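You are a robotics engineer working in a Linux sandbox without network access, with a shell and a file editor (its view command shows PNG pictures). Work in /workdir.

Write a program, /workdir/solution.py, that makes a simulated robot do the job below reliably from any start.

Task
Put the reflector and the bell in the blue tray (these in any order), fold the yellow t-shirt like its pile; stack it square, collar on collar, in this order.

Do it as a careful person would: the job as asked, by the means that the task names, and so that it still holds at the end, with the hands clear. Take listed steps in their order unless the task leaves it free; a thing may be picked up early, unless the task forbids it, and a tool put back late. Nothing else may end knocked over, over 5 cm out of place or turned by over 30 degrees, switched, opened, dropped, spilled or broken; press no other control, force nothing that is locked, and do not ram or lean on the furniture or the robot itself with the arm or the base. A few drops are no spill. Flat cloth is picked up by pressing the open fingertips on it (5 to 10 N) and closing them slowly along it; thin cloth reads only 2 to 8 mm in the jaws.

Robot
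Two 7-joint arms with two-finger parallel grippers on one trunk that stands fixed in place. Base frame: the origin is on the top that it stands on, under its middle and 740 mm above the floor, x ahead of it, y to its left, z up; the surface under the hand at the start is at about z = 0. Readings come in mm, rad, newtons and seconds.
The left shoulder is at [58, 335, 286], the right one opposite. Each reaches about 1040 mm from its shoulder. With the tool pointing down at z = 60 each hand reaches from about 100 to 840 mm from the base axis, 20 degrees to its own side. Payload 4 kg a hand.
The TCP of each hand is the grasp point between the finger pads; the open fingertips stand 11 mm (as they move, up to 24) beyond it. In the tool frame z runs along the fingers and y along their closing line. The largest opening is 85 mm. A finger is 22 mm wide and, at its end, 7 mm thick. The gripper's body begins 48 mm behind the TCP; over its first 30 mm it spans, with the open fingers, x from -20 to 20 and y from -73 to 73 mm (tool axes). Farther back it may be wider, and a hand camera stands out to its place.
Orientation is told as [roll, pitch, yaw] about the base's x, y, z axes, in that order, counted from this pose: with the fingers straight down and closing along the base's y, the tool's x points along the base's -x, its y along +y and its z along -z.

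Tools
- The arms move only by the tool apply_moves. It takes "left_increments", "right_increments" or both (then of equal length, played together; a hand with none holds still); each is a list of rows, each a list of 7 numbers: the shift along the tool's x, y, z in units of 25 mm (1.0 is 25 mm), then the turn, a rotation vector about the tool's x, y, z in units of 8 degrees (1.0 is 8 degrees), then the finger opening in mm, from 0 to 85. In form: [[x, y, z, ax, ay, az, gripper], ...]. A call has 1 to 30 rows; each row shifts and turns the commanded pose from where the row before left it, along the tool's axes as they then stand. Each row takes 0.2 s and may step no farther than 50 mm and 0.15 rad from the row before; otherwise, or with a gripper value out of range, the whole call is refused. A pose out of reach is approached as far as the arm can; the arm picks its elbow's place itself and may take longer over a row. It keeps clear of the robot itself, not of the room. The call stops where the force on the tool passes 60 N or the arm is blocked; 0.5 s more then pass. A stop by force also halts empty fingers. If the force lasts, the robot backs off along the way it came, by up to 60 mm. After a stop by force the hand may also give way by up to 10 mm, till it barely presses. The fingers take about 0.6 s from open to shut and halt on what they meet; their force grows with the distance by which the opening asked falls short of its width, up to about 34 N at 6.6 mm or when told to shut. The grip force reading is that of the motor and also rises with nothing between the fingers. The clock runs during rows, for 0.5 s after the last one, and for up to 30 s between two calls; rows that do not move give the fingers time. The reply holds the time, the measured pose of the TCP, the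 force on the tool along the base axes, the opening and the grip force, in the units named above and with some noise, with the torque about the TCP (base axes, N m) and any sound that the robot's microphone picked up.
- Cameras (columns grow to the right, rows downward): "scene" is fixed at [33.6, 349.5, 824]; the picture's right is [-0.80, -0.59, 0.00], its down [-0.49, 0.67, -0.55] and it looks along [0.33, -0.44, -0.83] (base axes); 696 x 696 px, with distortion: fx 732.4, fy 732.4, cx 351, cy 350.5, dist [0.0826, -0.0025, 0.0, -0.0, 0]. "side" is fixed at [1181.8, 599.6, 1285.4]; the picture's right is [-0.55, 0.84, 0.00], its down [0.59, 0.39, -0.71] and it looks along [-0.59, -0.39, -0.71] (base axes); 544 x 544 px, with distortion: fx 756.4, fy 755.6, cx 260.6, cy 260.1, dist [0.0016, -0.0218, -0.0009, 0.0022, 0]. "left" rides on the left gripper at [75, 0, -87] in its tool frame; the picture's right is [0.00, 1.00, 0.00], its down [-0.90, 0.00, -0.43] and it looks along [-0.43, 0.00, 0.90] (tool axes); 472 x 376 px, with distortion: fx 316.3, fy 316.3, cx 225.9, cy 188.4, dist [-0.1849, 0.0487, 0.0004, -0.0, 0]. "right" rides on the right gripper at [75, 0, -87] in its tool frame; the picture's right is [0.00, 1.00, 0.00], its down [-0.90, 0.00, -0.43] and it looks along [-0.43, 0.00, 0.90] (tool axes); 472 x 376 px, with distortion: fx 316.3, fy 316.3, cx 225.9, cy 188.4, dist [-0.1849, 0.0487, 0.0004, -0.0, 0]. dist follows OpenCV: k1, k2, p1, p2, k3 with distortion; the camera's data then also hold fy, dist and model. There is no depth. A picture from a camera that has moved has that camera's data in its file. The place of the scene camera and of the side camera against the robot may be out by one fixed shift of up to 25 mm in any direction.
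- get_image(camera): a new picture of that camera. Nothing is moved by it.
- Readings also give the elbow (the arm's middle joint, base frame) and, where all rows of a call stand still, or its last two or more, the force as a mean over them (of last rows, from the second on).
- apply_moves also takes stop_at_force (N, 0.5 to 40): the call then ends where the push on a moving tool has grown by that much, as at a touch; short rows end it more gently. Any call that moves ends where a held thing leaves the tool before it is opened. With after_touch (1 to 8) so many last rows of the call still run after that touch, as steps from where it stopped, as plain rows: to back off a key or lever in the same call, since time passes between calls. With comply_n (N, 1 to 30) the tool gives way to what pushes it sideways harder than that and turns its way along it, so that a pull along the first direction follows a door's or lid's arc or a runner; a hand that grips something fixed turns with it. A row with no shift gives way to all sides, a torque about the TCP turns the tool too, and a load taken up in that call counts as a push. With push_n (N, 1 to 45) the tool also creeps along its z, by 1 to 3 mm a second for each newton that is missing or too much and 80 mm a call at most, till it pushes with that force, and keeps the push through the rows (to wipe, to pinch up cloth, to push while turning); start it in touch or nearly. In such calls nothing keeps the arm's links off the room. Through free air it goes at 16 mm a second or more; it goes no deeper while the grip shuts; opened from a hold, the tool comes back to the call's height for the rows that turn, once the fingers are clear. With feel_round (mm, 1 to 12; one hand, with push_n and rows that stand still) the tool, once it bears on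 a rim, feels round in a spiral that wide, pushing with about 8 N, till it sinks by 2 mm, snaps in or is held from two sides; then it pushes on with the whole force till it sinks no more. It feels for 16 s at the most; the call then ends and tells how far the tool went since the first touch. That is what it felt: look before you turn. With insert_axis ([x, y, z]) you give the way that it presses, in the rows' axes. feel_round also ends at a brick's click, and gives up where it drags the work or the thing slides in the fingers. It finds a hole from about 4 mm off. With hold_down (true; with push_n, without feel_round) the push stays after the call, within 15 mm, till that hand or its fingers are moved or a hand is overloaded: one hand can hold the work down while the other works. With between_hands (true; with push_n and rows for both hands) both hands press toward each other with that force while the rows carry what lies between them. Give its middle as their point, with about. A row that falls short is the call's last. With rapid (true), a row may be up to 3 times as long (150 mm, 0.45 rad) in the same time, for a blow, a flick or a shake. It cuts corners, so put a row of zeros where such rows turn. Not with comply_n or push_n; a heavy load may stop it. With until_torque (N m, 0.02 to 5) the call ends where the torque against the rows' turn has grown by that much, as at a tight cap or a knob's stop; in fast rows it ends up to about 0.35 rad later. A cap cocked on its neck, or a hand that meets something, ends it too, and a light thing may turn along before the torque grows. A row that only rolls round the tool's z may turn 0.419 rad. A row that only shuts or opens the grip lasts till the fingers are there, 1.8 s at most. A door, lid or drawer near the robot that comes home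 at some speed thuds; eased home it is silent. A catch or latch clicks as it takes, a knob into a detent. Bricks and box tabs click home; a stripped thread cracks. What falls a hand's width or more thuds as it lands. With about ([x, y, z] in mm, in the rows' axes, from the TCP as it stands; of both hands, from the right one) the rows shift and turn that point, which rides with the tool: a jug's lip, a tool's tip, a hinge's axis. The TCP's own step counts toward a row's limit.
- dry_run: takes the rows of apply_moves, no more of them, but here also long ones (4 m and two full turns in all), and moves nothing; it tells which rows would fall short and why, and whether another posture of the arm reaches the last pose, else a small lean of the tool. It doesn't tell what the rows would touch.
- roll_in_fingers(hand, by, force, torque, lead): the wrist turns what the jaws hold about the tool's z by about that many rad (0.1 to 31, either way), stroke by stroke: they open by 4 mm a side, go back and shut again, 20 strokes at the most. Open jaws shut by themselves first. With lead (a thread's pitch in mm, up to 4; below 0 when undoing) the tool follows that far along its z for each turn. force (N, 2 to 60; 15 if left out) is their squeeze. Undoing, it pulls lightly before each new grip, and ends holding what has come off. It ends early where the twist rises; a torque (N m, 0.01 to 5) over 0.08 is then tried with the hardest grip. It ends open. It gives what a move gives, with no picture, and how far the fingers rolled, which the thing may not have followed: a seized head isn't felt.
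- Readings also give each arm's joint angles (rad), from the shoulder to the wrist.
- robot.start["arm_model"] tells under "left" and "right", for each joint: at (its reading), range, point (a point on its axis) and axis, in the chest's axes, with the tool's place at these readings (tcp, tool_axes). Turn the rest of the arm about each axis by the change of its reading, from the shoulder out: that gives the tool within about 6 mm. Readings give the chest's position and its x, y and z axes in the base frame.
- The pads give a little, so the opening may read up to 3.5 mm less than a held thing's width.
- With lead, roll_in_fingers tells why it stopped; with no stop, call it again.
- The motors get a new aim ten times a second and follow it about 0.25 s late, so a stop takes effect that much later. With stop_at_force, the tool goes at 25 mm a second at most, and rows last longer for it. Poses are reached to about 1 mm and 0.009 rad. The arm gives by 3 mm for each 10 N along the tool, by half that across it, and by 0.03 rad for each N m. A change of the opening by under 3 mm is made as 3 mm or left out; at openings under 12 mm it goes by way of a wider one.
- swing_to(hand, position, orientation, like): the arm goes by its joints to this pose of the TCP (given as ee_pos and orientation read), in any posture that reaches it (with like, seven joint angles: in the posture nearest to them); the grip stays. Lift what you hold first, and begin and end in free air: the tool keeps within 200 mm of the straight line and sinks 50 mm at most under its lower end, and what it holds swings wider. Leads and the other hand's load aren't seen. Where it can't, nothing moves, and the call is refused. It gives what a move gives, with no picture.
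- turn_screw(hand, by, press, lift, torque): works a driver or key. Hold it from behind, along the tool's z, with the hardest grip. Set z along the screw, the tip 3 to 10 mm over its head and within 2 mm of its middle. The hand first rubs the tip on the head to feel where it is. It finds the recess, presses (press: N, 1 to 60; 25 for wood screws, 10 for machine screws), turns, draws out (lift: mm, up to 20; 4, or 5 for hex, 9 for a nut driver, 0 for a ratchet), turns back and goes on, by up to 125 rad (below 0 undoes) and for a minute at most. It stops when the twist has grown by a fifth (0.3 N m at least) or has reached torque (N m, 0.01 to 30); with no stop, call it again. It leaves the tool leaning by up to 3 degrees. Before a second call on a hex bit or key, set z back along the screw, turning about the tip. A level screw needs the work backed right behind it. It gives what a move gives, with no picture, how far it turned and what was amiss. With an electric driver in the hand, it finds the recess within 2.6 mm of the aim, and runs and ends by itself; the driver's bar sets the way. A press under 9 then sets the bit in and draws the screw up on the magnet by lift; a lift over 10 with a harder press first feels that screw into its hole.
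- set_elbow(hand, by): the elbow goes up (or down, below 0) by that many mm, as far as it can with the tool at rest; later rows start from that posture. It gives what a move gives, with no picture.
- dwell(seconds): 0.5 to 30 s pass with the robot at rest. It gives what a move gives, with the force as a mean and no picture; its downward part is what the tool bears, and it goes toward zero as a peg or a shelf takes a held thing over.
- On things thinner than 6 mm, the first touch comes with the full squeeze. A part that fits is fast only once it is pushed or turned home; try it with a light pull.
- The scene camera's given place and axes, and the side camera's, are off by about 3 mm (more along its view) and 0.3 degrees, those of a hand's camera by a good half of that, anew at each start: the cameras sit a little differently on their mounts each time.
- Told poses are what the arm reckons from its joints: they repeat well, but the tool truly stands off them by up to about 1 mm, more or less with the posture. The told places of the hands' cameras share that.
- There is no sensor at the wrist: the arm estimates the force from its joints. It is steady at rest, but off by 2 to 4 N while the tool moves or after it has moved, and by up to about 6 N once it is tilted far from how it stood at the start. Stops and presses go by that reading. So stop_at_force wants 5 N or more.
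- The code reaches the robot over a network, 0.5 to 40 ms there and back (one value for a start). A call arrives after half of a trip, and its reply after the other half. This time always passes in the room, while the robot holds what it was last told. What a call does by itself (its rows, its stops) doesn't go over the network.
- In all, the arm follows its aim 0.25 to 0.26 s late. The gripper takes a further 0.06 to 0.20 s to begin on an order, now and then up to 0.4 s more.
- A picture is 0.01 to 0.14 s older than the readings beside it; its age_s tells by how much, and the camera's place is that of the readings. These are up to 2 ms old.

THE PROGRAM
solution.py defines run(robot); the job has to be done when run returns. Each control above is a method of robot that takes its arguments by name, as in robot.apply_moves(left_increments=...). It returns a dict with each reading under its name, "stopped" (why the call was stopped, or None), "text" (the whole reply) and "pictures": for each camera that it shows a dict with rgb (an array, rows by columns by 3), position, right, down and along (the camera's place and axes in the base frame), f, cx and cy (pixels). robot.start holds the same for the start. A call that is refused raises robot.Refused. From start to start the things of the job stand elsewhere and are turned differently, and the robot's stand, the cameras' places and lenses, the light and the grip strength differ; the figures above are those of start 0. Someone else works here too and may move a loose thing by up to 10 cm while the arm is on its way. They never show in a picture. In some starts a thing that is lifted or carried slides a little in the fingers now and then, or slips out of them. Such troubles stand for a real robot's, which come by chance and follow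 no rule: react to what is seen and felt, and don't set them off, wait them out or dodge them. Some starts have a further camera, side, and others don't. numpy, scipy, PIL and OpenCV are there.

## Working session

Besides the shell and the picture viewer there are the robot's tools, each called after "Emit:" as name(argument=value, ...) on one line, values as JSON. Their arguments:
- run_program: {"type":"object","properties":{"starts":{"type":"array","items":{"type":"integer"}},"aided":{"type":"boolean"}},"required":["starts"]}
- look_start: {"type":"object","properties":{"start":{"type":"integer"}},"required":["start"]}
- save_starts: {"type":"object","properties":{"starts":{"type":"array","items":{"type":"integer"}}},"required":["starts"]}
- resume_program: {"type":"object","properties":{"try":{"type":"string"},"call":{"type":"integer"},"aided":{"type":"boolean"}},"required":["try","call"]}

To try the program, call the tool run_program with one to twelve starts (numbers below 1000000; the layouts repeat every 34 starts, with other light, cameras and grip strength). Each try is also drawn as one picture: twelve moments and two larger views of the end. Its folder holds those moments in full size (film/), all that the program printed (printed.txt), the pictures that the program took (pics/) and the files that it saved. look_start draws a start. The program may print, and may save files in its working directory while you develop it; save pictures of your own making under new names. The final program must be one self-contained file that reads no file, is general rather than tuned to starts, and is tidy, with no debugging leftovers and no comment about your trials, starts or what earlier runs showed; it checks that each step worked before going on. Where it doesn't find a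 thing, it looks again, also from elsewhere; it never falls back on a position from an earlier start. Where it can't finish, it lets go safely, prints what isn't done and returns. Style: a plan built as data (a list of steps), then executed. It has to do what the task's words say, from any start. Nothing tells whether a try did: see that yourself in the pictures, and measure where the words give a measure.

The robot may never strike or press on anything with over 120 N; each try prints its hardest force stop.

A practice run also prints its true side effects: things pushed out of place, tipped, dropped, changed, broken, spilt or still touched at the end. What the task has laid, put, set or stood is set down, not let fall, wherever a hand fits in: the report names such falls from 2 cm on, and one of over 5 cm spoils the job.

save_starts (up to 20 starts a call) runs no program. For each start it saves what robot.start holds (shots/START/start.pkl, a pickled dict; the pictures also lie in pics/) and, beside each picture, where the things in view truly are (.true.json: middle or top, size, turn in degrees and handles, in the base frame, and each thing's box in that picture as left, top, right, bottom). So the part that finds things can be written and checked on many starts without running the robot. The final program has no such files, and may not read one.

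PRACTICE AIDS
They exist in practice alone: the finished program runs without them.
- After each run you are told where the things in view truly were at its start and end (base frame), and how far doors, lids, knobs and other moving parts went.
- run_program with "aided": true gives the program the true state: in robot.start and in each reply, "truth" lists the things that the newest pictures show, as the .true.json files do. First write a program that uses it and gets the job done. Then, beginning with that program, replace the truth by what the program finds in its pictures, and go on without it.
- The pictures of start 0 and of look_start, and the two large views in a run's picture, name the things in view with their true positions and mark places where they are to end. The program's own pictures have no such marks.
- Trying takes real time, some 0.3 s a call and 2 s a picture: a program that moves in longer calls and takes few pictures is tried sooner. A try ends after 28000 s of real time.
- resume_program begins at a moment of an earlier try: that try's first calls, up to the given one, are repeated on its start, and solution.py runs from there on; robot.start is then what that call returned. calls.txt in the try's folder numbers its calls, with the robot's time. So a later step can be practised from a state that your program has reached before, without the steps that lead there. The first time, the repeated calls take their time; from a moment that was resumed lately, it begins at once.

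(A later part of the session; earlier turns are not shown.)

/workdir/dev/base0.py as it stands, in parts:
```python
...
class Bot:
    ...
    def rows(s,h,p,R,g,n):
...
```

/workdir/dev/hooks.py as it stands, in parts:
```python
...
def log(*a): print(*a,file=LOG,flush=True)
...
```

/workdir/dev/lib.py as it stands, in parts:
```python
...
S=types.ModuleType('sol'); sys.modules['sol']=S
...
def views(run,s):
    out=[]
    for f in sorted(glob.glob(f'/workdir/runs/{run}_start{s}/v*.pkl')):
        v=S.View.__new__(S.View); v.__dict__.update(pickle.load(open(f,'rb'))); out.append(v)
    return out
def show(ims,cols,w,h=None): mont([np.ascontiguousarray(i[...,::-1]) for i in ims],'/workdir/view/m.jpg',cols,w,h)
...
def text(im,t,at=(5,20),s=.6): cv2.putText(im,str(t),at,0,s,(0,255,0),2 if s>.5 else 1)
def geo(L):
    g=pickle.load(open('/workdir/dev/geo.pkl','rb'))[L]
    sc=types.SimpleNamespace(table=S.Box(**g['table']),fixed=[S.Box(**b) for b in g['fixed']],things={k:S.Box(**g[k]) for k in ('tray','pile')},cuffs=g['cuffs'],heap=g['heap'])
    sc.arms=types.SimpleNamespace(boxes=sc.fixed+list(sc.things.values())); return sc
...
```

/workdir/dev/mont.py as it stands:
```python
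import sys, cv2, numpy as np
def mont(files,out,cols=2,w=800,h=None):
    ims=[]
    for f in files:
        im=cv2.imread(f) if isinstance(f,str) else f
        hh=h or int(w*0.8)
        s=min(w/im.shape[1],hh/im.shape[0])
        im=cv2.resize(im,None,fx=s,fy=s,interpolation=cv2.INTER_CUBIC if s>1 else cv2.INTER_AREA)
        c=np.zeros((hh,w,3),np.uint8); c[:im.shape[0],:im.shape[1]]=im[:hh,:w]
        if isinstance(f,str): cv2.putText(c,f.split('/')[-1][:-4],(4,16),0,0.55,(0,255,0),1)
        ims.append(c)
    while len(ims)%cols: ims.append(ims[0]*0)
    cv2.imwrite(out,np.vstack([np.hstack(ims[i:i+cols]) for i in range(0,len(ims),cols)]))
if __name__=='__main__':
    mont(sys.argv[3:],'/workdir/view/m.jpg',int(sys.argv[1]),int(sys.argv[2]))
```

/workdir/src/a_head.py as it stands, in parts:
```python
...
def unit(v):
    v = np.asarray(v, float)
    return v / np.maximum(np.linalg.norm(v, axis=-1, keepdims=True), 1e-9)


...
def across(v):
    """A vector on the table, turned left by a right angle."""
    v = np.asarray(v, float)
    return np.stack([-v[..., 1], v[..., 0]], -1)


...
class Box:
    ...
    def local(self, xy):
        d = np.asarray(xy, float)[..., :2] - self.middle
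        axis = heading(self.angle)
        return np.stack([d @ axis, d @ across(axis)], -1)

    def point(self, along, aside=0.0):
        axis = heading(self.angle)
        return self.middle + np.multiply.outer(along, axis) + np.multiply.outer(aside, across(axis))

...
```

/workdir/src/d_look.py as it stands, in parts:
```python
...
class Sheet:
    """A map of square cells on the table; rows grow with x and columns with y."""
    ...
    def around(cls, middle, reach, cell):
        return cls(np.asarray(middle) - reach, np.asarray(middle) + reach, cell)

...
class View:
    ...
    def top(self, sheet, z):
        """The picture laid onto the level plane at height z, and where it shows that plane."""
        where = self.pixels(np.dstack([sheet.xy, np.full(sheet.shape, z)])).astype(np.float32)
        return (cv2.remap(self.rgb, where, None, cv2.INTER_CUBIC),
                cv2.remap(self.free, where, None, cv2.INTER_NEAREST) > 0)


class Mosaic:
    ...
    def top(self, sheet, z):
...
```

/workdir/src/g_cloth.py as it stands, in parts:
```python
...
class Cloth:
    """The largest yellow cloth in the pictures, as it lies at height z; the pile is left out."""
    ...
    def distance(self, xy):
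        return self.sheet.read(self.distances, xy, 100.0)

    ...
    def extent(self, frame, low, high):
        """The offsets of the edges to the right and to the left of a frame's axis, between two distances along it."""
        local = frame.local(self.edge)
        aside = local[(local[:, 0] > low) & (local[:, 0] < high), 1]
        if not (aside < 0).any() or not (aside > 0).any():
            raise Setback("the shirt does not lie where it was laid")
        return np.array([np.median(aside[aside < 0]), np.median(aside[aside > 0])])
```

Emit:
run_program(starts=[70,88,74,71,79,75,81,101,92,118,68,85], aided=true)

```text
start 70: the program crashed; ended at 23 s after 10 calls; force stops 0; side effects: none; picture: runs/012_start70/film.png
truly, at the start (base frame, mm): reflector middle [368.0, -67.0, 12.0], turned 177.0 degrees; club tray top [165.0, -185.0, 4.0], turned 90.0 degrees; bell middle [204.0, -316.0, 18.0], turned -159.0 degrees; yellow t-shirt middle [258.0, 105.0, 32.0], its own corners (two of the hem, then the upper outer ends) [[346.0, 108.0, 2.0], [272.0, 100.0, 2.0], [218.0, 206.0, 1.0], [312.0, 26.0, 1.0]], the middle of its top edge [172.0, 133.0, 2.0], 21% lying open; blue tray middle [165.0, -185.0, 18.0], turned 90.0 degrees
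truly, at the end (base frame, mm): reflector middle [368.0, -67.0, 12.0], turned 177.0 degrees; club tray top [165.0, -185.0, 4.0], turned 90.0 degrees; bell middle [204.0, -316.0, 18.0], turned -159.0 degrees; yellow t-shirt middle [258.0, 105.0, 32.0], its own corners (two of the hem, then the upper outer ends) [[346.0, 108.0, 2.0], [272.0, 100.0, 2.0], [218.0, 206.0, 1.0], [312.0, 26.0, 1.0]], the middle of its top edge [172.0, 133.0, 2.0], 21% lying open
Traceback (most recent call last):
  File "solution.py", line 1381, in run
    survey(scene)
    ~~~~~~^^^^^^^
  File "solution.py", line 824, in survey
    scene.locate("pile")
    ~~~~~~~~~~~~^^^^^^^^
  File "solution.py", line 798, in locate
    views.append(look_at(self.arms, disc(guess.middle, radius), hands=hands, avoid=views))
                 ~~~~~~~^^^^^^^^^^^^^^^^^^^^^^^^^^^^^^^^^^^^^^^^^^^^^^^^^^^^^^^^^^^^^^^^^
  File "solution.py", line 564, in look_at
    arms.travel({hand: pose, OTHER[hand]: arms.aside(OTHER[hand], pose, sight)}, {hand: OPEN})
    ~~~~~~~~~~~^^^^^^^^^^^^^^^^^^^^^^^^^^^^^^^^^^^^^^^^^^^^^^^^^^^^^^^^^^^^^^^^^^^^^^^^^^^^^^^
  File "solution.py", line 428, in travel
    raise Setback("there is no free way for the arms")
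<run_path>.Setback: there is no free way for the arms

start 88: the program ran to its end; ended at 278 s after 84 calls; force stops 0; side effects: none; picture: runs/012_start88/film.png
truly, at the start (base frame, mm): reflector middle [321.0, -139.0, 12.0], turned -86.0 degrees; club tray top [165.0, -135.0, 4.0], turned 90.0 degrees; bell middle [336.0, -285.0, 18.0], turned 7.0 degrees; yellow t-shirt middle [278.0, 177.0, 32.0], its own corners (two of the hem, then the upper outer ends) [[363.0, 153.0, 2.0], [290.0, 168.0, 2.0], [271.0, 286.0, 1.0], [305.0, 85.0, 1.0]], the middle of its top edge [205.0, 230.0, 2.0], 21% lying open; blue tray middle [165.0, -135.0, 18.0], turned 90.0 degrees
truly, at the end (base frame, mm): reflector middle [126.0, -135.0, 16.0], turned 0.0 degrees; club tray top [165.0, -135.0, 4.0], turned 90.0 degrees; bell middle [206.0, -136.0, 22.0], turned -2.0 degrees; yellow t-shirt middle [298.0, 108.0, 3.0], its own corners (two of the hem, then the upper outer ends) [[83.0, -20.0, 26.0], [100.0, 255.0, 16.0], [429.0, 336.0, 6.0], [370.0, -87.0, 10.0]], the middle of its top edge [468.0, 97.0, -35.0], 92% lying open
[2.1, 3.5] [3.1, 2.8] [7.7, 8.4] [8.8, 4.5] [3.5, 3.8] SETBACK the shirt does not lie flat

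start 74: the program ran to its end; ended at 165 s after 65 calls; force stops 0; side effects: none; picture: runs/012_start74/film.png
truly, at the start (base frame, mm): reflector middle [233.0, -556.0, 12.0], turned -167.0 degrees; club tray top [215.0, -685.0, 4.0], turned 90.0 degrees; bell middle [370.0, -765.0, 18.0], turned 150.0 degrees; yellow t-shirt middle [295.0, -372.0, 32.0], its own corners (two of the hem, then the upper outer ends) [[380.0, -348.0, 2.0], [310.0, -373.0, 2.0], [233.0, -282.0, 1.0], [366.0, -436.0, 1.0]], the middle of its top edge [205.0, -364.0, 2.0], 21% lying open; blue tray middle [215.0, -685.0, 18.0], turned 90.0 degrees; folded yellow t-shirt middle [275.0, 44.0, 31.0], turned 110.0 degrees; folded yellow t-shirt middle [273.0, 50.0, 10.0], turned 107.0 degrees
truly, at the end (base frame, mm): reflector middle [175.0, -685.0, 16.0], turned 180.0 degrees; club tray top [215.0, -685.0, 4.0], turned 90.0 degrees; bell middle [246.0, -686.0, 22.0], turned -180.0 degrees; yellow t-shirt middle [307.0, -337.0, 5.0], its own corners (two of the hem, then the upper outer ends) [[136.0, -201.0, 16.0], [309.0, -142.0, 19.0], [510.0, -302.0, -45.0], [161.0, -503.0, 11.0]], the middle of its top edge [409.0, -494.0, 2.0], 78% lying open; blue tray middle [215.0, -685.0, 18.0], turned 90.0 degrees
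[3.2, 2.4] [4.0, 3.2] SETBACK the move ended early: out of reach

start 71: the program ran to its end; ended at 279 s after 98 calls; force stops 0; side effects: none; picture: runs/012_start71/film.png
truly, at the start (base frame, mm): reflector middle [436.0, -385.0, 12.0], turned 92.0 degrees; club tray top [215.0, -585.0, 4.0], turned 90.0 degrees; bell middle [392.0, -583.0, 18.0], turned -4.0 degrees; yellow t-shirt middle [265.0, -232.0, 32.0], its own corners (two of the hem, then the upper outer ends) [[351.0, -254.0, 2.0], [278.0, -241.0, 2.0], [256.0, -124.0, 1.0], [295.0, -323.0, 1.0]], the middle of its top edge [191.0, -181.0, 2.0], 21% lying open; blue tray middle [215.0, -585.0, 18.0], turned 90.0 degrees; folded yellow t-shirt middle [221.0, 84.0, 31.0], turned 84.0 degrees; folded yellow t-shirt middle [224.0, 98.0, 10.0], turned 81.0 degrees
truly, at the end (base frame, mm): reflector middle [175.0, -586.0, 16.0], turned -180.0 degrees; club tray top [215.0, -585.0, 4.0], turned 90.0 degrees; bell middle [257.0, -586.0, 22.0], turned -3.0 degrees; yellow t-shirt middle [236.0, 74.0, 61.0], its own corners (two of the hem, then the upper outer ends) [[123.0, 24.0, 50.0], [109.0, 122.0, 47.0], [234.0, 25.0, 74.0], [214.0, 82.0, 65.0]], the middle of its top edge [131.0, 72.0, 43.0], 23% lying open; folded yellow t-shirt middle [222.0, 84.0, 31.0], turned 84.0 degrees; folded yellow t-shirt middle [224.0, 98.0, 10.0], turned 81.0 degrees
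[3.1, 2.1] [7.6, 4.0] [2.7, 2.7] [3.1, 2.7] [8.8, 8.8] [8.4]

start 79: the program ran to its end; ended at 294 s after 108 calls; force stops 0; side effects: none; picture: runs/012_start79/film.png
truly, at the start (base frame, mm): reflector middle [711.0, -310.0, 12.0], turned -25.0 degrees; club tray top [680.0, -453.0, 4.0], turned 34.0 degrees; bell middle [789.0, -356.0, 18.0], turned 86.0 degrees; yellow t-shirt middle [463.0, -279.0, 32.0], its own corners (two of the hem, then the upper outer ends) [[539.0, -234.0, 2.0], [478.0, -276.0, 2.0], [380.0, -209.0, 1.0], [549.0, -323.0, 1.0]], the middle of its top edge [375.0, -296.0, 2.0], 21% lying open; folded yellow t-shirt middle [251.0, -72.0, 31.0], turned 136.0 degrees; folded yellow t-shirt middle [245.0, -65.0, 10.0], turned 133.0 degrees; blue tray middle [680.0, -453.0, 18.0], turned 34.0 degrees
truly, at the end (base frame, mm): reflector middle [659.0, -421.0, 16.0], turned -56.0 degrees; club tray top [680.0, -453.0, 4.0], turned 34.0 degrees; bell middle [700.0, -476.0, 22.0], turned 100.0 degrees; yellow t-shirt middle [262.0, -77.0, 59.0], its own corners (two of the hem, then the upper outer ends) [[244.0, -195.0, 45.0], [156.0, -138.0, 58.0], [264.0, -90.0, 74.0], [219.0, -98.0, 54.0]], the middle of its top edge [177.0, -144.0, 43.0], 24% lying open; folded yellow t-shirt middle [251.0, -72.0, 31.0], turned 136.0 degrees; folded yellow t-shirt middle [245.0, -65.0, 10.0], turned 133.0 degrees; blue tray middle [680.0, -453.0, 18.0], turned 34.0 degrees
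SETBACK the reflector is not in the fingers
[3.1, 3.1] [1.9, 3.1] [2.8, 3.7] [3.1, 2.8] [5.9, 8.1] [6.8]

start 75: the program ran to its end; ended at 282 s after 101 calls; force stops 0; side effects: none; picture: runs/012_start75/film.png
truly, at the start (base frame, mm): reflector middle [412.0, -313.0, 12.0], turned -20.0 degrees; club tray top [435.0, -78.0, 4.0], turned 170.0 degrees; bell middle [457.0, -230.0, 18.0], turned -41.0 degrees; yellow t-shirt middle [387.0, 198.0, 32.0], its own corners (two of the hem, then the upper outer ends) [[474.0, 215.0, 2.0], [402.0, 196.0, 2.0], [332.0, 292.0, 1.0], [453.0, 129.0, 1.0]], the middle of its top edge [298.0, 212.0, 2.0], 21% lying open; blue tray middle [435.0, -78.0, 18.0], turned 170.0 degrees
truly, at the end (base frame, mm): reflector middle [443.0, -41.0, 16.0], turned -99.0 degrees; club tray top [435.0, -78.0, 4.0], turned 170.0 degrees; bell middle [427.0, -125.0, 22.0], turned -88.0 degrees; yellow t-shirt middle [330.0, 494.0, 61.0], its own corners (two of the hem, then the upper outer ends) [[247.0, 488.0, 52.0], [250.0, 560.0, 45.0], [272.0, 466.0, 73.0], [305.0, 498.0, 61.0]], the middle of its top edge [241.0, 551.0, 42.0], 24% lying open; blue tray middle [435.0, -78.0, 18.0], turned 170.0 degrees; folded yellow t-shirt middle [340.0, 499.0, 31.0], turned 65.0 degrees; folded yellow t-shirt middle [347.0, 501.0, 10.0], turned 63.0 degrees
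SETBACK the bell is not in the fingers
[2.7, 2.7] [3.3, 2.4] [7.2, 3.3] [3.9, 2.4] [8.7, 4.8] [6.9]

start 81: the program ran to its end; ended at 209 s after 77 calls; force stops 0; side effects: none; picture: runs/012_start81/film.png
truly, at the start (base frame, mm): reflector middle [309.0, 96.0, 12.0], turned -123.0 degrees; club tray top [215.0, -85.0, 4.0], turned 90.0 degrees; bell middle [368.0, -131.0, 18.0], turned 152.0 degrees; yellow t-shirt middle [359.0, 277.0, 32.0], its own corners (two of the hem, then the upper outer ends) [[444.0, 302.0, 2.0], [374.0, 276.0, 2.0], [295.0, 366.0, 1.0], [431.0, 214.0, 1.0]], the middle of its top edge [269.0, 284.0, 2.0], 21% lying open; blue tray middle [215.0, -85.0, 18.0], turned 90.0 degrees; folded yellow t-shirt middle [158.0, 526.0, 31.0], turned 74.0 degrees; folded yellow t-shirt middle [162.0, 534.0, 10.0], turned 72.0 degrees
truly, at the end (base frame, mm): reflector middle [177.0, -87.0, 16.0], turned 0.0 degrees; club tray top [215.0, -85.0, 4.0], turned 90.0 degrees; bell middle [247.0, -87.0, 22.0], turned -179.0 degrees; yellow t-shirt middle [328.0, 203.0, 4.0], its own corners (two of the hem, then the upper outer ends) [[108.0, 89.0, 14.0], [168.0, 380.0, 21.0], [475.0, 406.0, 10.0], [402.0, -28.0, 14.0]], the middle of its top edge [522.0, 177.0, -15.0], 93% lying open; folded yellow t-shirt middle [158.0, 526.0, 31.0], turned 74.0 degrees; clipboard middle [-160.0, 850.0, 9.0], turned 174.0 degrees; folded yellow t-shirt middle [162.0, 534.0, 10.0], turned 72.0 degrees
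SETBACK the reflector is not in the fingers
[5.3, 1.9] [2.8, 3.1] SETBACK the move ended early: out of reach

start 101: the program ran to its end; ended at 301 s after 94 calls; force stops 0; side effects: none; picture: runs/012_start101/film.png
truly, at the start (base frame, mm): reflector middle [351.0, -209.0, 12.0], turned 72.0 degrees; club tray top [215.0, -285.0, 4.0], turned 90.0 degrees; bell middle [404.0, -365.0, 18.0], turned -47.0 degrees; yellow t-shirt middle [301.0, -8.0, 32.0], its own corners (two of the hem, then the upper outer ends) [[388.0, 6.0, 2.0], [316.0, -11.0, 2.0], [249.0, 87.0, 1.0], [365.0, -79.0, 1.0]], the middle of its top edge [212.0, 9.0, 2.0], 21% lying open; blue tray middle [215.0, -285.0, 18.0], turned 90.0 degrees
truly, at the end (base frame, mm): reflector middle [182.0, -284.0, 16.0], turned 180.0 degrees; club tray top [215.0, -285.0, 4.0], turned 90.0 degrees; bell middle [258.0, -287.0, 22.0], turned -1.0 degrees; yellow t-shirt middle [303.0, 334.0, 59.0], its own corners (two of the hem, then the upper outer ends) [[208.0, 233.0, 57.0], [169.0, 342.0, 62.0], [324.0, 295.0, 74.0], [324.0, 267.0, 49.0]], the middle of its top edge [229.0, 291.0, 62.0], 24% lying open; folded yellow t-shirt middle [271.0, 327.0, 31.0], turned 104.0 degrees; folded yellow t-shirt middle [269.0, 329.0, 10.0], turned 102.0 degrees; clipboard middle [-160.0, 650.0, 9.0], turned 174.0 degrees
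[2.7, 2.4] [2.4, 2.7] [3.2, 8.0] [3.6, 4.1] [7.7, 7.7] [8.8]

start 92: the program ran to its end; ended at 286 s after 95 calls; force stops 0; side effects: none; picture: runs/012_start92/film.png
truly, at the start (base frame, mm): reflector middle [445.0, -173.0, 12.0], turned -47.0 degrees; club tray top [299.0, -207.0, 4.0], turned -157.0 degrees; bell middle [332.0, -14.0, 18.0], turned 18.0 degrees; yellow t-shirt middle [287.0, 139.0, 32.0], its own corners (two of the hem, then the upper outer ends) [[370.0, 111.0, 2.0], [298.0, 130.0, 2.0], [285.0, 248.0, 1.0], [309.0, 46.0, 1.0]], the middle of its top edge [216.0, 196.0, 2.0], 21% lying open; blue tray middle [299.0, -207.0, 18.0], turned -157.0 degrees; folded yellow t-shirt middle [283.0, 437.0, 31.0], turned 82.0 degrees; folded yellow t-shirt middle [286.0, 451.0, 10.0], turned 80.0 degrees
truly, at the end (base frame, mm): reflector middle [286.0, -170.0, 16.0], turned -66.0 degrees; club tray top [299.0, -207.0, 4.0], turned -157.0 degrees; bell middle [320.0, -241.0, 22.0], turned -30.0 degrees; yellow t-shirt middle [305.0, 427.0, 58.0], its own corners (two of the hem, then the upper outer ends) [[142.0, 397.0, 43.0], [184.0, 476.0, 57.0], [311.0, 423.0, 59.0], [336.0, 476.0, 51.0]], the middle of its top edge [203.0, 447.0, 79.0], 25% lying open; folded yellow t-shirt middle [283.0, 437.0, 31.0], turned 82.0 degrees; folded yellow t-shirt middle [286.0, 451.0, 10.0], turned 80.0 degrees
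[3.5, 2.3] [2.7, 3.5] [3.1, 4.3] [3.1, 2.7] [5.9, 6.2] [11.7]

start 118: the program ran to its end; ended at 261 s after 90 calls; force stops 0; side effects: none; picture: runs/012_start118/film.png
truly, at the start (base frame, mm): reflector middle [380.0, -325.0, 12.0], turned -74.0 degrees; club tray top [315.0, -185.0, 4.0], turned 90.0 degrees; bell middle [508.0, -296.0, 18.0], turned 152.0 degrees; yellow t-shirt middle [340.0, 179.0, 32.0], its own corners (two of the hem, then the upper outer ends) [[427.0, 198.0, 2.0], [356.0, 177.0, 2.0], [283.0, 272.0, 1.0], [408.0, 111.0, 1.0]], the middle of its top edge [251.0, 192.0, 2.0], 21% lying open; blue tray middle [315.0, -185.0, 18.0], turned 90.0 degrees
truly, at the end (base frame, mm): reflector middle [277.0, -184.0, 16.0], turned 0.0 degrees; club tray top [315.0, -185.0, 4.0], turned 90.0 degrees; bell middle [345.0, -185.0, 22.0], turned -179.0 degrees; yellow t-shirt middle [423.0, 520.0, 56.0], its own corners (two of the hem, then the upper outer ends) [[398.0, 422.0, 38.0], [311.0, 526.0, 34.0], [271.0, 587.0, 4.0], [393.0, 526.0, 50.0]], the middle of its top edge [335.0, 504.0, 43.0], 32% lying open; folded yellow t-shirt middle [427.0, 536.0, 31.0], turned 96.0 degrees; folded yellow t-shirt middle [425.0, 541.0, 10.0], turned 93.0 degrees; blue tray middle [315.0, -185.0, 18.0], turned 90.0 degrees
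[3.6, 2.0] [2.4, 2.8] [3.2, 2.8] [4.0, 2.8] [4.0, 3.6] [4.8]

start 68: the program ran to its end; ended at 274 s after 90 calls; force stops 0; side effects: none; picture: runs/012_start68/film.png
truly, at the start (base frame, mm): reflector middle [486.0, -156.0, 12.0], turned 15.0 degrees; club tray top [343.0, -188.0, 4.0], turned -16.0 degrees; bell middle [414.0, -30.0, 18.0], turned 163.0 degrees; yellow t-shirt middle [275.0, 180.0, 32.0], its own corners (two of the hem, then the upper outer ends) [[363.0, 180.0, 2.0], [289.0, 175.0, 2.0], [238.0, 282.0, 1.0], [326.0, 99.0, 1.0]], the middle of its top edge [190.0, 211.0, 2.0], 21% lying open; blue tray middle [343.0, -188.0, 18.0], turned -16.0 degrees; folded yellow t-shirt middle [262.0, 476.0, 31.0], turned 63.0 degrees; folded yellow t-shirt middle [269.0, 478.0, 10.0], turned 60.0 degrees
truly, at the end (base frame, mm): reflector middle [354.0, -152.0, 16.0], turned 74.0 degrees; club tray top [343.0, -188.0, 4.0], turned -16.0 degrees; bell middle [335.0, -220.0, 22.0], turned 76.0 degrees; yellow t-shirt middle [354.0, 78.0, 5.0], its own corners (two of the hem, then the upper outer ends) [[209.0, -53.0, 10.0], [197.0, 244.0, 24.0], [451.0, 243.0, 1.0], [401.0, -85.0, 1.0]], the middle of its top edge [550.0, 53.0, 2.0], 83% lying open; blue tray middle [343.0, -188.0, 18.0], turned -16.0 degrees
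[2.8, 1.5] [2.8, 5.5] [3.2, 6.0] [6.5, 8.0] [3.2, 4.0] SETBACK the shirt does not lie flat

start 85: the program ran to its end; ended at 262 s after 90 calls; force stops 0; side effects: none; picture: runs/012_start85/film.png
truly, at the start (base frame, mm): reflector middle [493.0, -18.0, 12.0], turned 17.0 degrees; club tray top [265.0, -135.0, 4.0], turned 90.0 degrees; bell middle [484.0, 93.0, 18.0], turned 120.0 degrees; yellow t-shirt middle [335.0, 258.0, 32.0], its own corners (two of the hem, then the upper outer ends) [[412.0, 301.0, 2.0], [350.0, 261.0, 2.0], [253.0, 330.0, 1.0], [419.0, 213.0, 1.0]], the middle of its top edge [246.0, 244.0, 2.0], 21% lying open; blue tray middle [265.0, -135.0, 18.0], turned 90.0 degrees; folded yellow t-shirt middle [349.0, 478.0, 31.0], turned 58.0 degrees; folded yellow t-shirt middle [357.0, 480.0, 10.0], turned 56.0 degrees
truly, at the end (base frame, mm): reflector middle [226.0, -134.0, 16.0], turned 0.0 degrees; club tray top [265.0, -135.0, 4.0], turned 90.0 degrees; bell middle [294.0, -136.0, 22.0], turned 180.0 degrees; yellow t-shirt middle [354.0, 456.0, 57.0], its own corners (two of the hem, then the upper outer ends) [[245.0, 445.0, 56.0], [278.0, 592.0, 38.0], [323.0, 455.0, 56.0], [342.0, 489.0, 55.0]], the middle of its top edge [260.0, 504.0, 44.0], 29% lying open; blue tray middle [265.0, -135.0, 18.0], turned 90.0 degrees; folded yellow t-shirt middle [349.0, 478.0, 31.0], turned 58.0 degrees; folded yellow t-shirt middle [357.0, 480.0, 10.0], turned 56.0 degrees
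[2.9, 2.1] [2.9, 3.6] [4.4, 2.3] [2.3, 2.3] [5.7, 3.1] [7.3]
```

```bash
cd /workdir && cat > dev/stages.py <<'E'
# usage: stages.py RUN starts...  rectified picture of every SEE, and the last view
from lib import *
import os,ast,re
run=sys.argv[1]; W=int(os.environ.get('W',280)); N=int(os.environ.get('N',7)); ims=[]
for s in sys.argv[2:]:
    V=views(run,s); L=[l.split() for l in open(f'/workdir/runs/{run}_start{s}/log.txt') if l.startswith('SEE')]
    idx=[int(l[1])-1 for l in L][1:]+[len(V)-1]; row=[]
    for k in idx[:N]:
        v=V[k]; T=v.truth['yellow t-shirt']; c=np.array(T['centre'][:2]); z=T['centre'][2]
        R=290 if T['lies_open']>.4 or z<8 else 170
        sh=S.Sheet.around(c,R,2*R/W); im=v.top(sh,z if z<30 else 60)[0].copy(); text(im,f'{s} v{k}',s=.5); row.append(im)
    ims+=row+[np.zeros((W,W,3),np.uint8)]*(N-len(row))
show(ims,N,W,W)
E
python3 dev/stages.py 012 71 79 75 101 92 118 85
```

```text
(no output)
```

View /workdir/view/m.jpg

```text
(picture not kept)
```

```bash
cd /workdir && N=6 W=320 python3 dev/stages.py 012 88 68 74 81; for s in 74 81; do grep -A8 CARRY runs/012_start$s/log.txt | tail -14 | cut -c1-260; done; for s in 71 79 75 101 92 118 85; do grep CARRY runs/012_start$s/log.txt | tail -1; done
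```

```text
CARRY 54 4.8 {'left': [504.0, -464.0, 1.0, 142.0, 35.0, -28.0, 145.0, -214.0, 10.0, 215.0, 0.0, -0.0], 'right': [238.0, -569.0, 1.0, -158.0, -21.0, -8.0, 171.0, -511.0, 10.0, -85.0, -30.0, -3.0]}
apply_moves t 134.7 real 6 None [('l', [491.1, -453.8, 96.6], [-1.0, 0.4, 1.3], 36.4), ('r', [246.6, -565.8, 95.9], [-0.1, 1.0, -0.6], 34.4)] elb 4.0 75.0
apply_moves t 140.1 real 59 None [('l', [490.3, -454.4, 26.6], [-2.4, 0.2, 6.3], 4.0), ('r', [246.3, -563.8, 29.9], [0.3, 1.8, 8.7], 3.2)] elb 2.0 81.0
apply_moves t 146.6 real 83 None [('l', [195.6, -208.0, 79.5], [0.0, 0.4, -0.5], 3.6), ('r', [230.2, -505.2, 80.7], [0.8, 2.8, -1.7], 2.8)] elb 14.0 34.0
apply_moves t 147.5 real 11 None [('l', [145.9, -213.3, 34.4], [1.6, 0.9, 4.0], 3.6), ('r', [183.3, -509.7, 31.5], [-0.1, 2.3, 0.7], 2.8)] elb 13.0 57.0
apply_moves t 151.0 real 25 None [('l', [145.3, -212.9, 123.0], [-0.4, -0.2, -0.7], 34.4), ('r', [203.9, -508.0, 117.4], [-1.4, 3.1, -3.2], 34.0)] elb 11.0 38.0
apply_moves t 156.4 real 8 None [('l', [415.1, -114.1, 506.3], [0.6, 1.6, -0.8], 85.2), ('r', [335.8, -723.8, 263.7], [-0.1, 0.6, 0.0], 34.0)] elb 80.0 107.0
VIEW 20 left
SEE 20 61 119688 0.0 Box(middle=array([ 138., -364.]), angle=np.float64(0.08726646259971647), length=0, width=0, height=0.0) {'name': 'yellow t-shirt', 'centre': [307.0, -337.0, 5.0], 'corners': [[109.0, -200.0, 2.0], [150.0, -517.0, 16.0], [459.0, -480.0, 2.0
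CARRY 61 6.5 {'left': [120.0, -214.0, 1.0, 97.0, 1.0, -7.0, 145.0, -214.0, 10.0, 95.0, 1.0, -7.0], 'right': [156.0, -515.0, 1.0, -278.0, 3.0, 22.0, 171.0, -511.0, 10.0, -280.0, 4.0, 22.0]}
apply_moves t 160.8 real 7 None [('l', [120.0, -211.1, 156.7], [-0.6, 0.5, -0.3], 36.0), ('r', [155.3, -522.9, 134.2], [-0.8, -1.9, -0.5], 36.9)] elb 69.0 142.0
apply_moves t 161.9 real 1 None [('l', [120.2, -211.1, 157.0], [-0.7, 0.6, -0.2], 36.0), ('r', [155.5, -523.2, 134.5], [-0.6, -1.8, -0.4], 36.9)] elb 69.0 143.0
apply_moves t 164.7 real 3 None [('l', [268.1, -215.4, 512.0], [-1.0, 1.3, -0.3], 85.2), ('r', [336.6, -724.5, 263.6], [-0.6, -0.6, -1.7], 36.9)] elb 38.0 107.0
VIEW 21 left
apply_moves t 166.8 real 5 None [('l', [482.7, 333.5, 95.5], [0.7, 1.6, -0.8], 36.9), ('r', [459.6, 62.0, 95.2], [0.8, -0.5, 0.1], 36.3)] elb 30.0 74.0
apply_moves t 181.8 real 117 None [('l', [483.2, 334.3, 27.9], [2.2, 0.1, -0.3], 2.8), ('r', [458.7, 61.4, 27.2], [0.8, -1.6, 1.4], 3.1)] elb 28.0 75.0
apply_moves t 187.8 real 61 None [('l', [172.9, 381.5, 30.2], [1.0, -0.2, -1.5], 2.5), ('r', [106.9, 87.6, 33.9], [1.7, -0.1, 1.1], 3.1)] elb 48.0 69.0
apply_moves t 190.7 real 18 None [('l', [195.8, 382.0, 114.0], [1.7, -0.3, -1.5], 34.4), ('r', [107.5, 87.3, 125.3], [-0.6, 0.3, -1.4], 34.1)] elb 42.0 72.0
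apply_moves t 193.7 real 3 None [('l', [494.5, 532.6, 265.4], [0.6, 0.3, -2.0], 34.4), ('r', [263.8, 139.0, 442.5], [-0.4, -1.0, -0.8], 85.2)] elb 22.0 25.0
VIEW 23 right
apply_moves t 197.0 real 4 None [('l', [494.5, 532.6, 266.1], [0.7, 0.2, -1.8], 34.4), ('r', [378.1, -19.0, 509.0], [0.9, 0.8, -0.2], 85.2)] elb 22.0 20.0
VIEW 24 right
--
CARRY 73 2.0 {'left': [469.0, 411.0, 1.0, 168.0, -7.0, 2.0, 411.0, 134.0, 12.0, 168.0, -7.0, 2.0], 'right': [169.0, 379.0, 1.0, -57.0, -12.0, 19.0, 153.0, 305.0, 12.0, -57.0, -25.0, 11.0]}
apply_moves t 204.2 real 9 None [('l', [101.3, 807.7, 264.7], [1.3, 1.0, -1.7], 34.4), ('r', [177.6, 365.7, 178.8], [0.9, -1.7, -0.6], 36.3)] elb 67.0 38.0
apply_moves t 205.3 real 2 None [('l', [101.3, 807.8, 264.5], [1.3, 0.9, -1.8], 34.4), ('r', [177.2, 364.8, 178.6], [1.6, -1.7, -0.7], 36.3)] elb 67.0 39.0
apply_moves t 208.6 real 4 None [('l', [101.6, 807.6, 264.5], [1.4, 1.0, -2.0], 34.4), ('r', [318.8, 93.0, 511.7], [0.8, -1.5, -0.6], 84.9)] elb 67.0 12.0
VIEW 25 right
CARRY 91 0.5 {'left': [331.0, -284.0, 4.0, 95.0, -0.0, 0.0, 311.0, 75.0, 56.0, 84.0, -30.0, 3.0]}
CARRY 101 0.5 {'right': [366.0, -364.0, 4.0, -266.0, -1.0, 22.0, 310.0, -8.0, 56.0, -223.0, -21.0, -22.0]}
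CARRY 94 0.3 {'left': [442.0, 202.0, 4.0, 88.0, 0.0, 7.0, 423.0, 461.0, 56.0, 66.0, -27.0, 12.0]}
CARRY 87 1.2 {'left': [360.0, -66.0, 4.0, 77.0, 0.0, 0.0, 357.0, 351.0, 56.0, 105.0, -29.0, -8.0]}
CARRY 88 0.3 {'left': [345.0, 86.0, 4.0, 96.0, -1.0, 7.0, 369.0, 424.0, 56.0, 83.0, -30.0, 4.0]}
CARRY 83 0.6 {'left': [373.0, 225.0, 4.0, 75.0, 6.0, 22.0, 516.0, 546.0, 56.0, 96.0, -30.0, -3.0]}
CARRY 83 0.4 {'left': [345.0, 163.0, 4.0, 72.0, 7.0, 21.0, 424.0, 430.0, 56.0, 59.0, -26.0, 16.0]}
```

View /workdir/view/m.jpg

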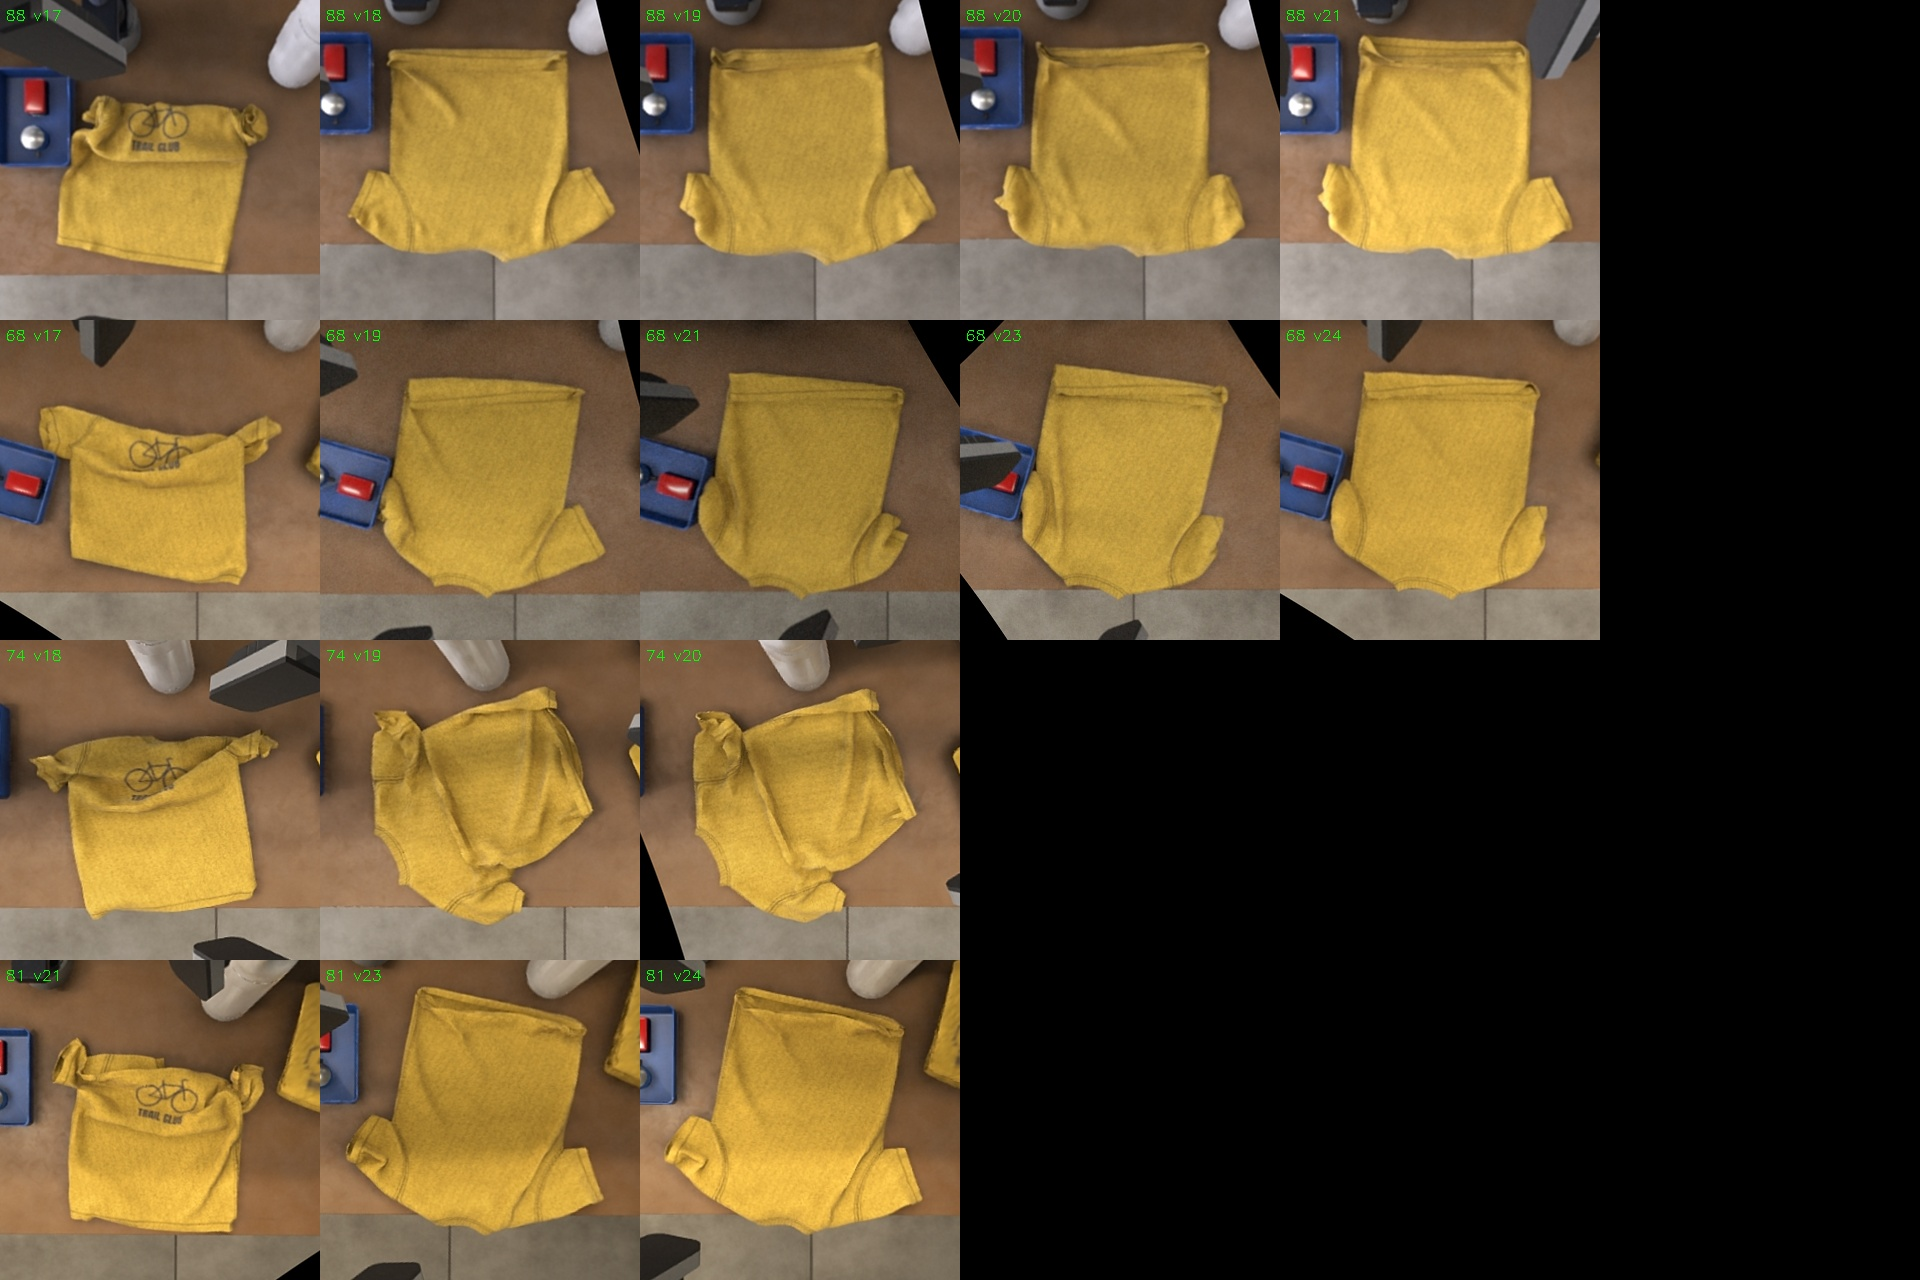

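```bash
cd /workdir && cat > dev/num.py <<'E'
from lib import *
import re,ast,os
def sees(run,s):
    out=[]
    for l in open(f'/workdir/runs/{run}_start{s}/log.txt'):
        if l.startswith('SEE'):
            m=re.match(r'SEE (\d+) (\d+) (\d+) (\S+) (Box\(.*?height=[\d.]+\)) (\{.*)',l)
            out.append((int(m[1])-1,eval(m[5],{'Box':S.Box,'array':np.array,'np':np}),ast.literal_eval(m[6])))
    return out
def carries(run,s):
    return [ast.literal_eval(l.split(None,3)[3]) for l in open(f'/workdir/runs/{run}_start{s}/log.txt') if l.startswith('CARRY')]
E
cat > dev/t.py <<'E'
from num import *
for s in (71,79,75,101,92,118,85,88,68,81):
    E=sees('012',s); V=views('012',s); sc=geo(s%34); C=carries('012',s)
    k,f,T=E[2]; o=np.array(T['own_corners']); n=np.array(T['neck'])
    cl=S.Cloth([V[k]],T['centre'][:2],4,sc.things['pile']); loc=f.local(cl.edge)
    edge=next(a for a in range(200,900) if sc.table.distance(f.point(a))>0)
    ku,_,Tu=E[1]; ou=np.array(Tu['own_corners'])[:2,:2]; ax=S.across(S.unit(ou[0]-ou[1])); ax*=np.sign(ax@(np.array(Tu['centre'][:2])-ou[0]))
    ins=[round(min(((np.array(p[:2])-q)@ax for q in ou[[np.argmin(np.linalg.norm(ou-p[:2],axis=1))]]))) for p in C[1].values()]
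    print(s,'inset',ins,'neck',np.round(f.local(n)),n[2],'edge',edge,'tip',round(loc[:,0].max()),'hem',round(np.median(loc[(abs(loc[:,1])<100)&(loc[:,0]<100),0])),'cuffs',np.round(f.local(o[2:])).tolist(),'hemc',np.round(f.local(o[:2])).tolist())
    if len(E)>5 and s not in (88,68):
        for j in (3,4):
            k,f,T=E[j]; cl=S.Cloth([V[k]],T['centre'][:2],7,sc.things['pile'])
            print('    ',[np.round(cl.extent(f,a-20,a+20)).tolist() for a in (40,120,200,280,340)],{h[0]:np.round(np.r_[f.local(np.array(p[:2])),f.local(np.array(p[6:8]))]).tolist() for h,p in C[j-1].items()})
E
python3 dev/t.py | sed 's/\.0//g'; python3 - <<'E'
import re
for s in (71,118):
    t=0;rows=[]
    for l in open(f'/workdir/runs/012_start{s}/log.txt'):
        m=re.match(r'\w+ t (\S+) real (\d+)',l)
        if m: rows.append('%.0f/%s'%(float(m[1])-t,m[2])); t=float(m[1])
        elif l.startswith('CARRY'): rows.append('|')
    print(s,' '.join(rows))
E
```

```text
71 inset [7, 1] neck [394. -14.] -20 edge 378 tip 409 hem -25 cuffs [[323, 211], [319, -137]] hemc [[10, -153], [-6, 149]]
     [[-148, 97], [-150, 95], [-154, 90], [-169, 85], [-179, 83]] {'l': [24, 146, 24, 66], 'r': [327, 225, 328, -35]}
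     [[-114, 79], [-104, 83], [-97, 82], [-85, 81], [-75, 79]] {'l': [361, -172, 361, -18], 'r': [25, -138, 25, -73]}
79 inset [8, 8] neck [410.  -1.] 9 edge 646 tip 420 hem -19 cuffs [[325, 194], [325, -218]] hemc [[-3, -150], [5, 153]]
     [[-146, 103], [-144, 101], [-145, 92], [-190, 89], [-208, 87]] {'l': [24, 149, 24, 63], 'r': [336, 210, 336, -20]}
     [[-74, 96], [-77, 97], [-85, 90], [-87, 85], [-88, 81]] {'l': [25, -136, 25, -75], 'r': [346, -202, 346, 12]}
75 inset [10, 5] neck [402.  23.] -33 edge 380 tip 398 hem -7 cuffs [[318, 236], [337, -198]] hemc [[19, -158], [-4, 149]]
     [[-147, 93], [-148, 91], [-151, 88], [-196, 84], [-213, 83]] {'l': [335, 223, 335, -32], 'r': [24, 147, 24, 65]}
     [[-107, 81], [-103, 81], [-94, 78], [-94, 75], [-91, 73]] {'l': [344, -193, 344, 3], 'r': [23, -140, 22, -73]}
101 inset [12, -1] neck [408. -21.] -1 edge 391 tip 417 hem 9 cuffs [[327, 207], [278, -165]] hemc [[29, -162], [19, 137]]
     [[-143, 109], [-149, 100], [-157, 89], [-194, 85], [-169, 85]] {'l': [306, 226, 306, -35], 'r': [24, 146, 24, 66]}
     [[-104, 98], [-98, 91], [-98, 80], [-96, 77], [-94, 73]] {'l': [24, -134, 24, -79], 'r': [337, -168, 338, -22]}
92 inset [6, 9] neck [407.  13.] 2 edge 406 tip 416 hem 7 cuffs [[313, 228], [325, -232]] hemc [[27, -165], [26, 145]]
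     [[-143, 109], [-147, 99], [-151, 94], [-218, 91], [-186, 89]] {'l': [314, 205, 314, -16], 'r': [25, 147, 25, 66]}
     [[-111, 97], [-95, 89], [-89, 87], [-85, 82], [-82, 78]] {'l': [24, -133, 25, -79], 'r': [301, -227, 301, 38]}
118 inset [8, 8] neck [412.   6.] 2 edge 430 tip 420 hem -20 cuffs [[291, 172], [335, -153]] hemc [[12, -132], [-7, 150]]
     [[-145, 105], [-145, 101], [-149, 95], [-166, 94], [-182, 92]] {'l': [356, 182, 356, 8], 'r': [25, 146, 25, 67]}
     [[-112, 88], [-106, 90], [-102, 88], [-97, 87], [-98, 85]] {'l': [357, -174, 356, -16], 'r': [25, -133, 24, -79]}
85 inset [6, 8] neck [414.  -8.] 2 edge 416 tip 419 hem -23 cuffs [[328, 198], [330, -219]] hemc [[3, -138], [0, 149]]
     [[-147, 102], [-147, 98], [-150, 92], [-200, 89], [-209, 88]] {'l': [337, 209, 337, -19], 'r': [24, 146, 24, 66]}
     [[-113, 87], [-106, 84], [-101, 82], [-99, 77], [-104, 75]] {'l': [343, -205, 343, 15], 'r': [23, -137, 24, -76]}
88 inset [13, 12] neck [376.  17.] -31 edge 363 tip 385 hem 5 cuffs [[311, 248], [305, -212]] hemc [[39, -155], [35, 152]]
68 inset [10, -22] neck [375. -27.] 2 edge 394 tip 390 hem -4 cuffs [[300, 210], [257, -176]] hemc [[63, -155], [21, 133]]
81 inset [2, 4] neck [412.  11.] -15 edge 395 tip 419 hem -2 cuffs [[326, 228], [330, -212]] hemc [[20, -148], [29, 149]]
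71 8/7 8/9 2/3 3/3 3/3 6/6 5/5 3/3 6/6 1/1 2/3 2/2 4/7 3/5 2/3 2/3 2/2 2/2 2/2 3/3 1/2 2/3 2/2 2/4 3/4 2/2 2/4 2/1 16/13 | 6/6 5/68 5/105 3/34 3/4 | 4/5 19/237 6/66 3/22 3/22 2/10 3/22 | 8/50 3/17 6/58 3/26 3/23 3/25 2/20 2/14 | 4/30 6/52 2/29 2/26 4/31 2/16 2/15 | 7/46 10/113 3/37 3/20 3/7 4/4 | 6/6 12/116 6/51 3/21 3/21 5/5
118 7/8 8/9 3/4 3/3 3/3 6/6 5/4 2/2 2/2 1/1 2/3 2/2 3/5 3/5 2/2 4/4 2/2 2/1 2/2 4/4 1/1 2/3 2/2 2/3 3/5 2/2 5/5 2/2 18/19 | 8/8 1/2 14/210 6/124 3/37 5/12 | 4/4 6/63 6/65 3/26 3/3 3/4 | 5/7 6/42 2/22 2/17 5/4 | 8/7 6/44 2/21 3/24 4/4 | 5/6 10/97 3/32 2/26 4/10 2/2 2/2 | 6/5 9/93 6/74 2/21 3/25 2/2
```

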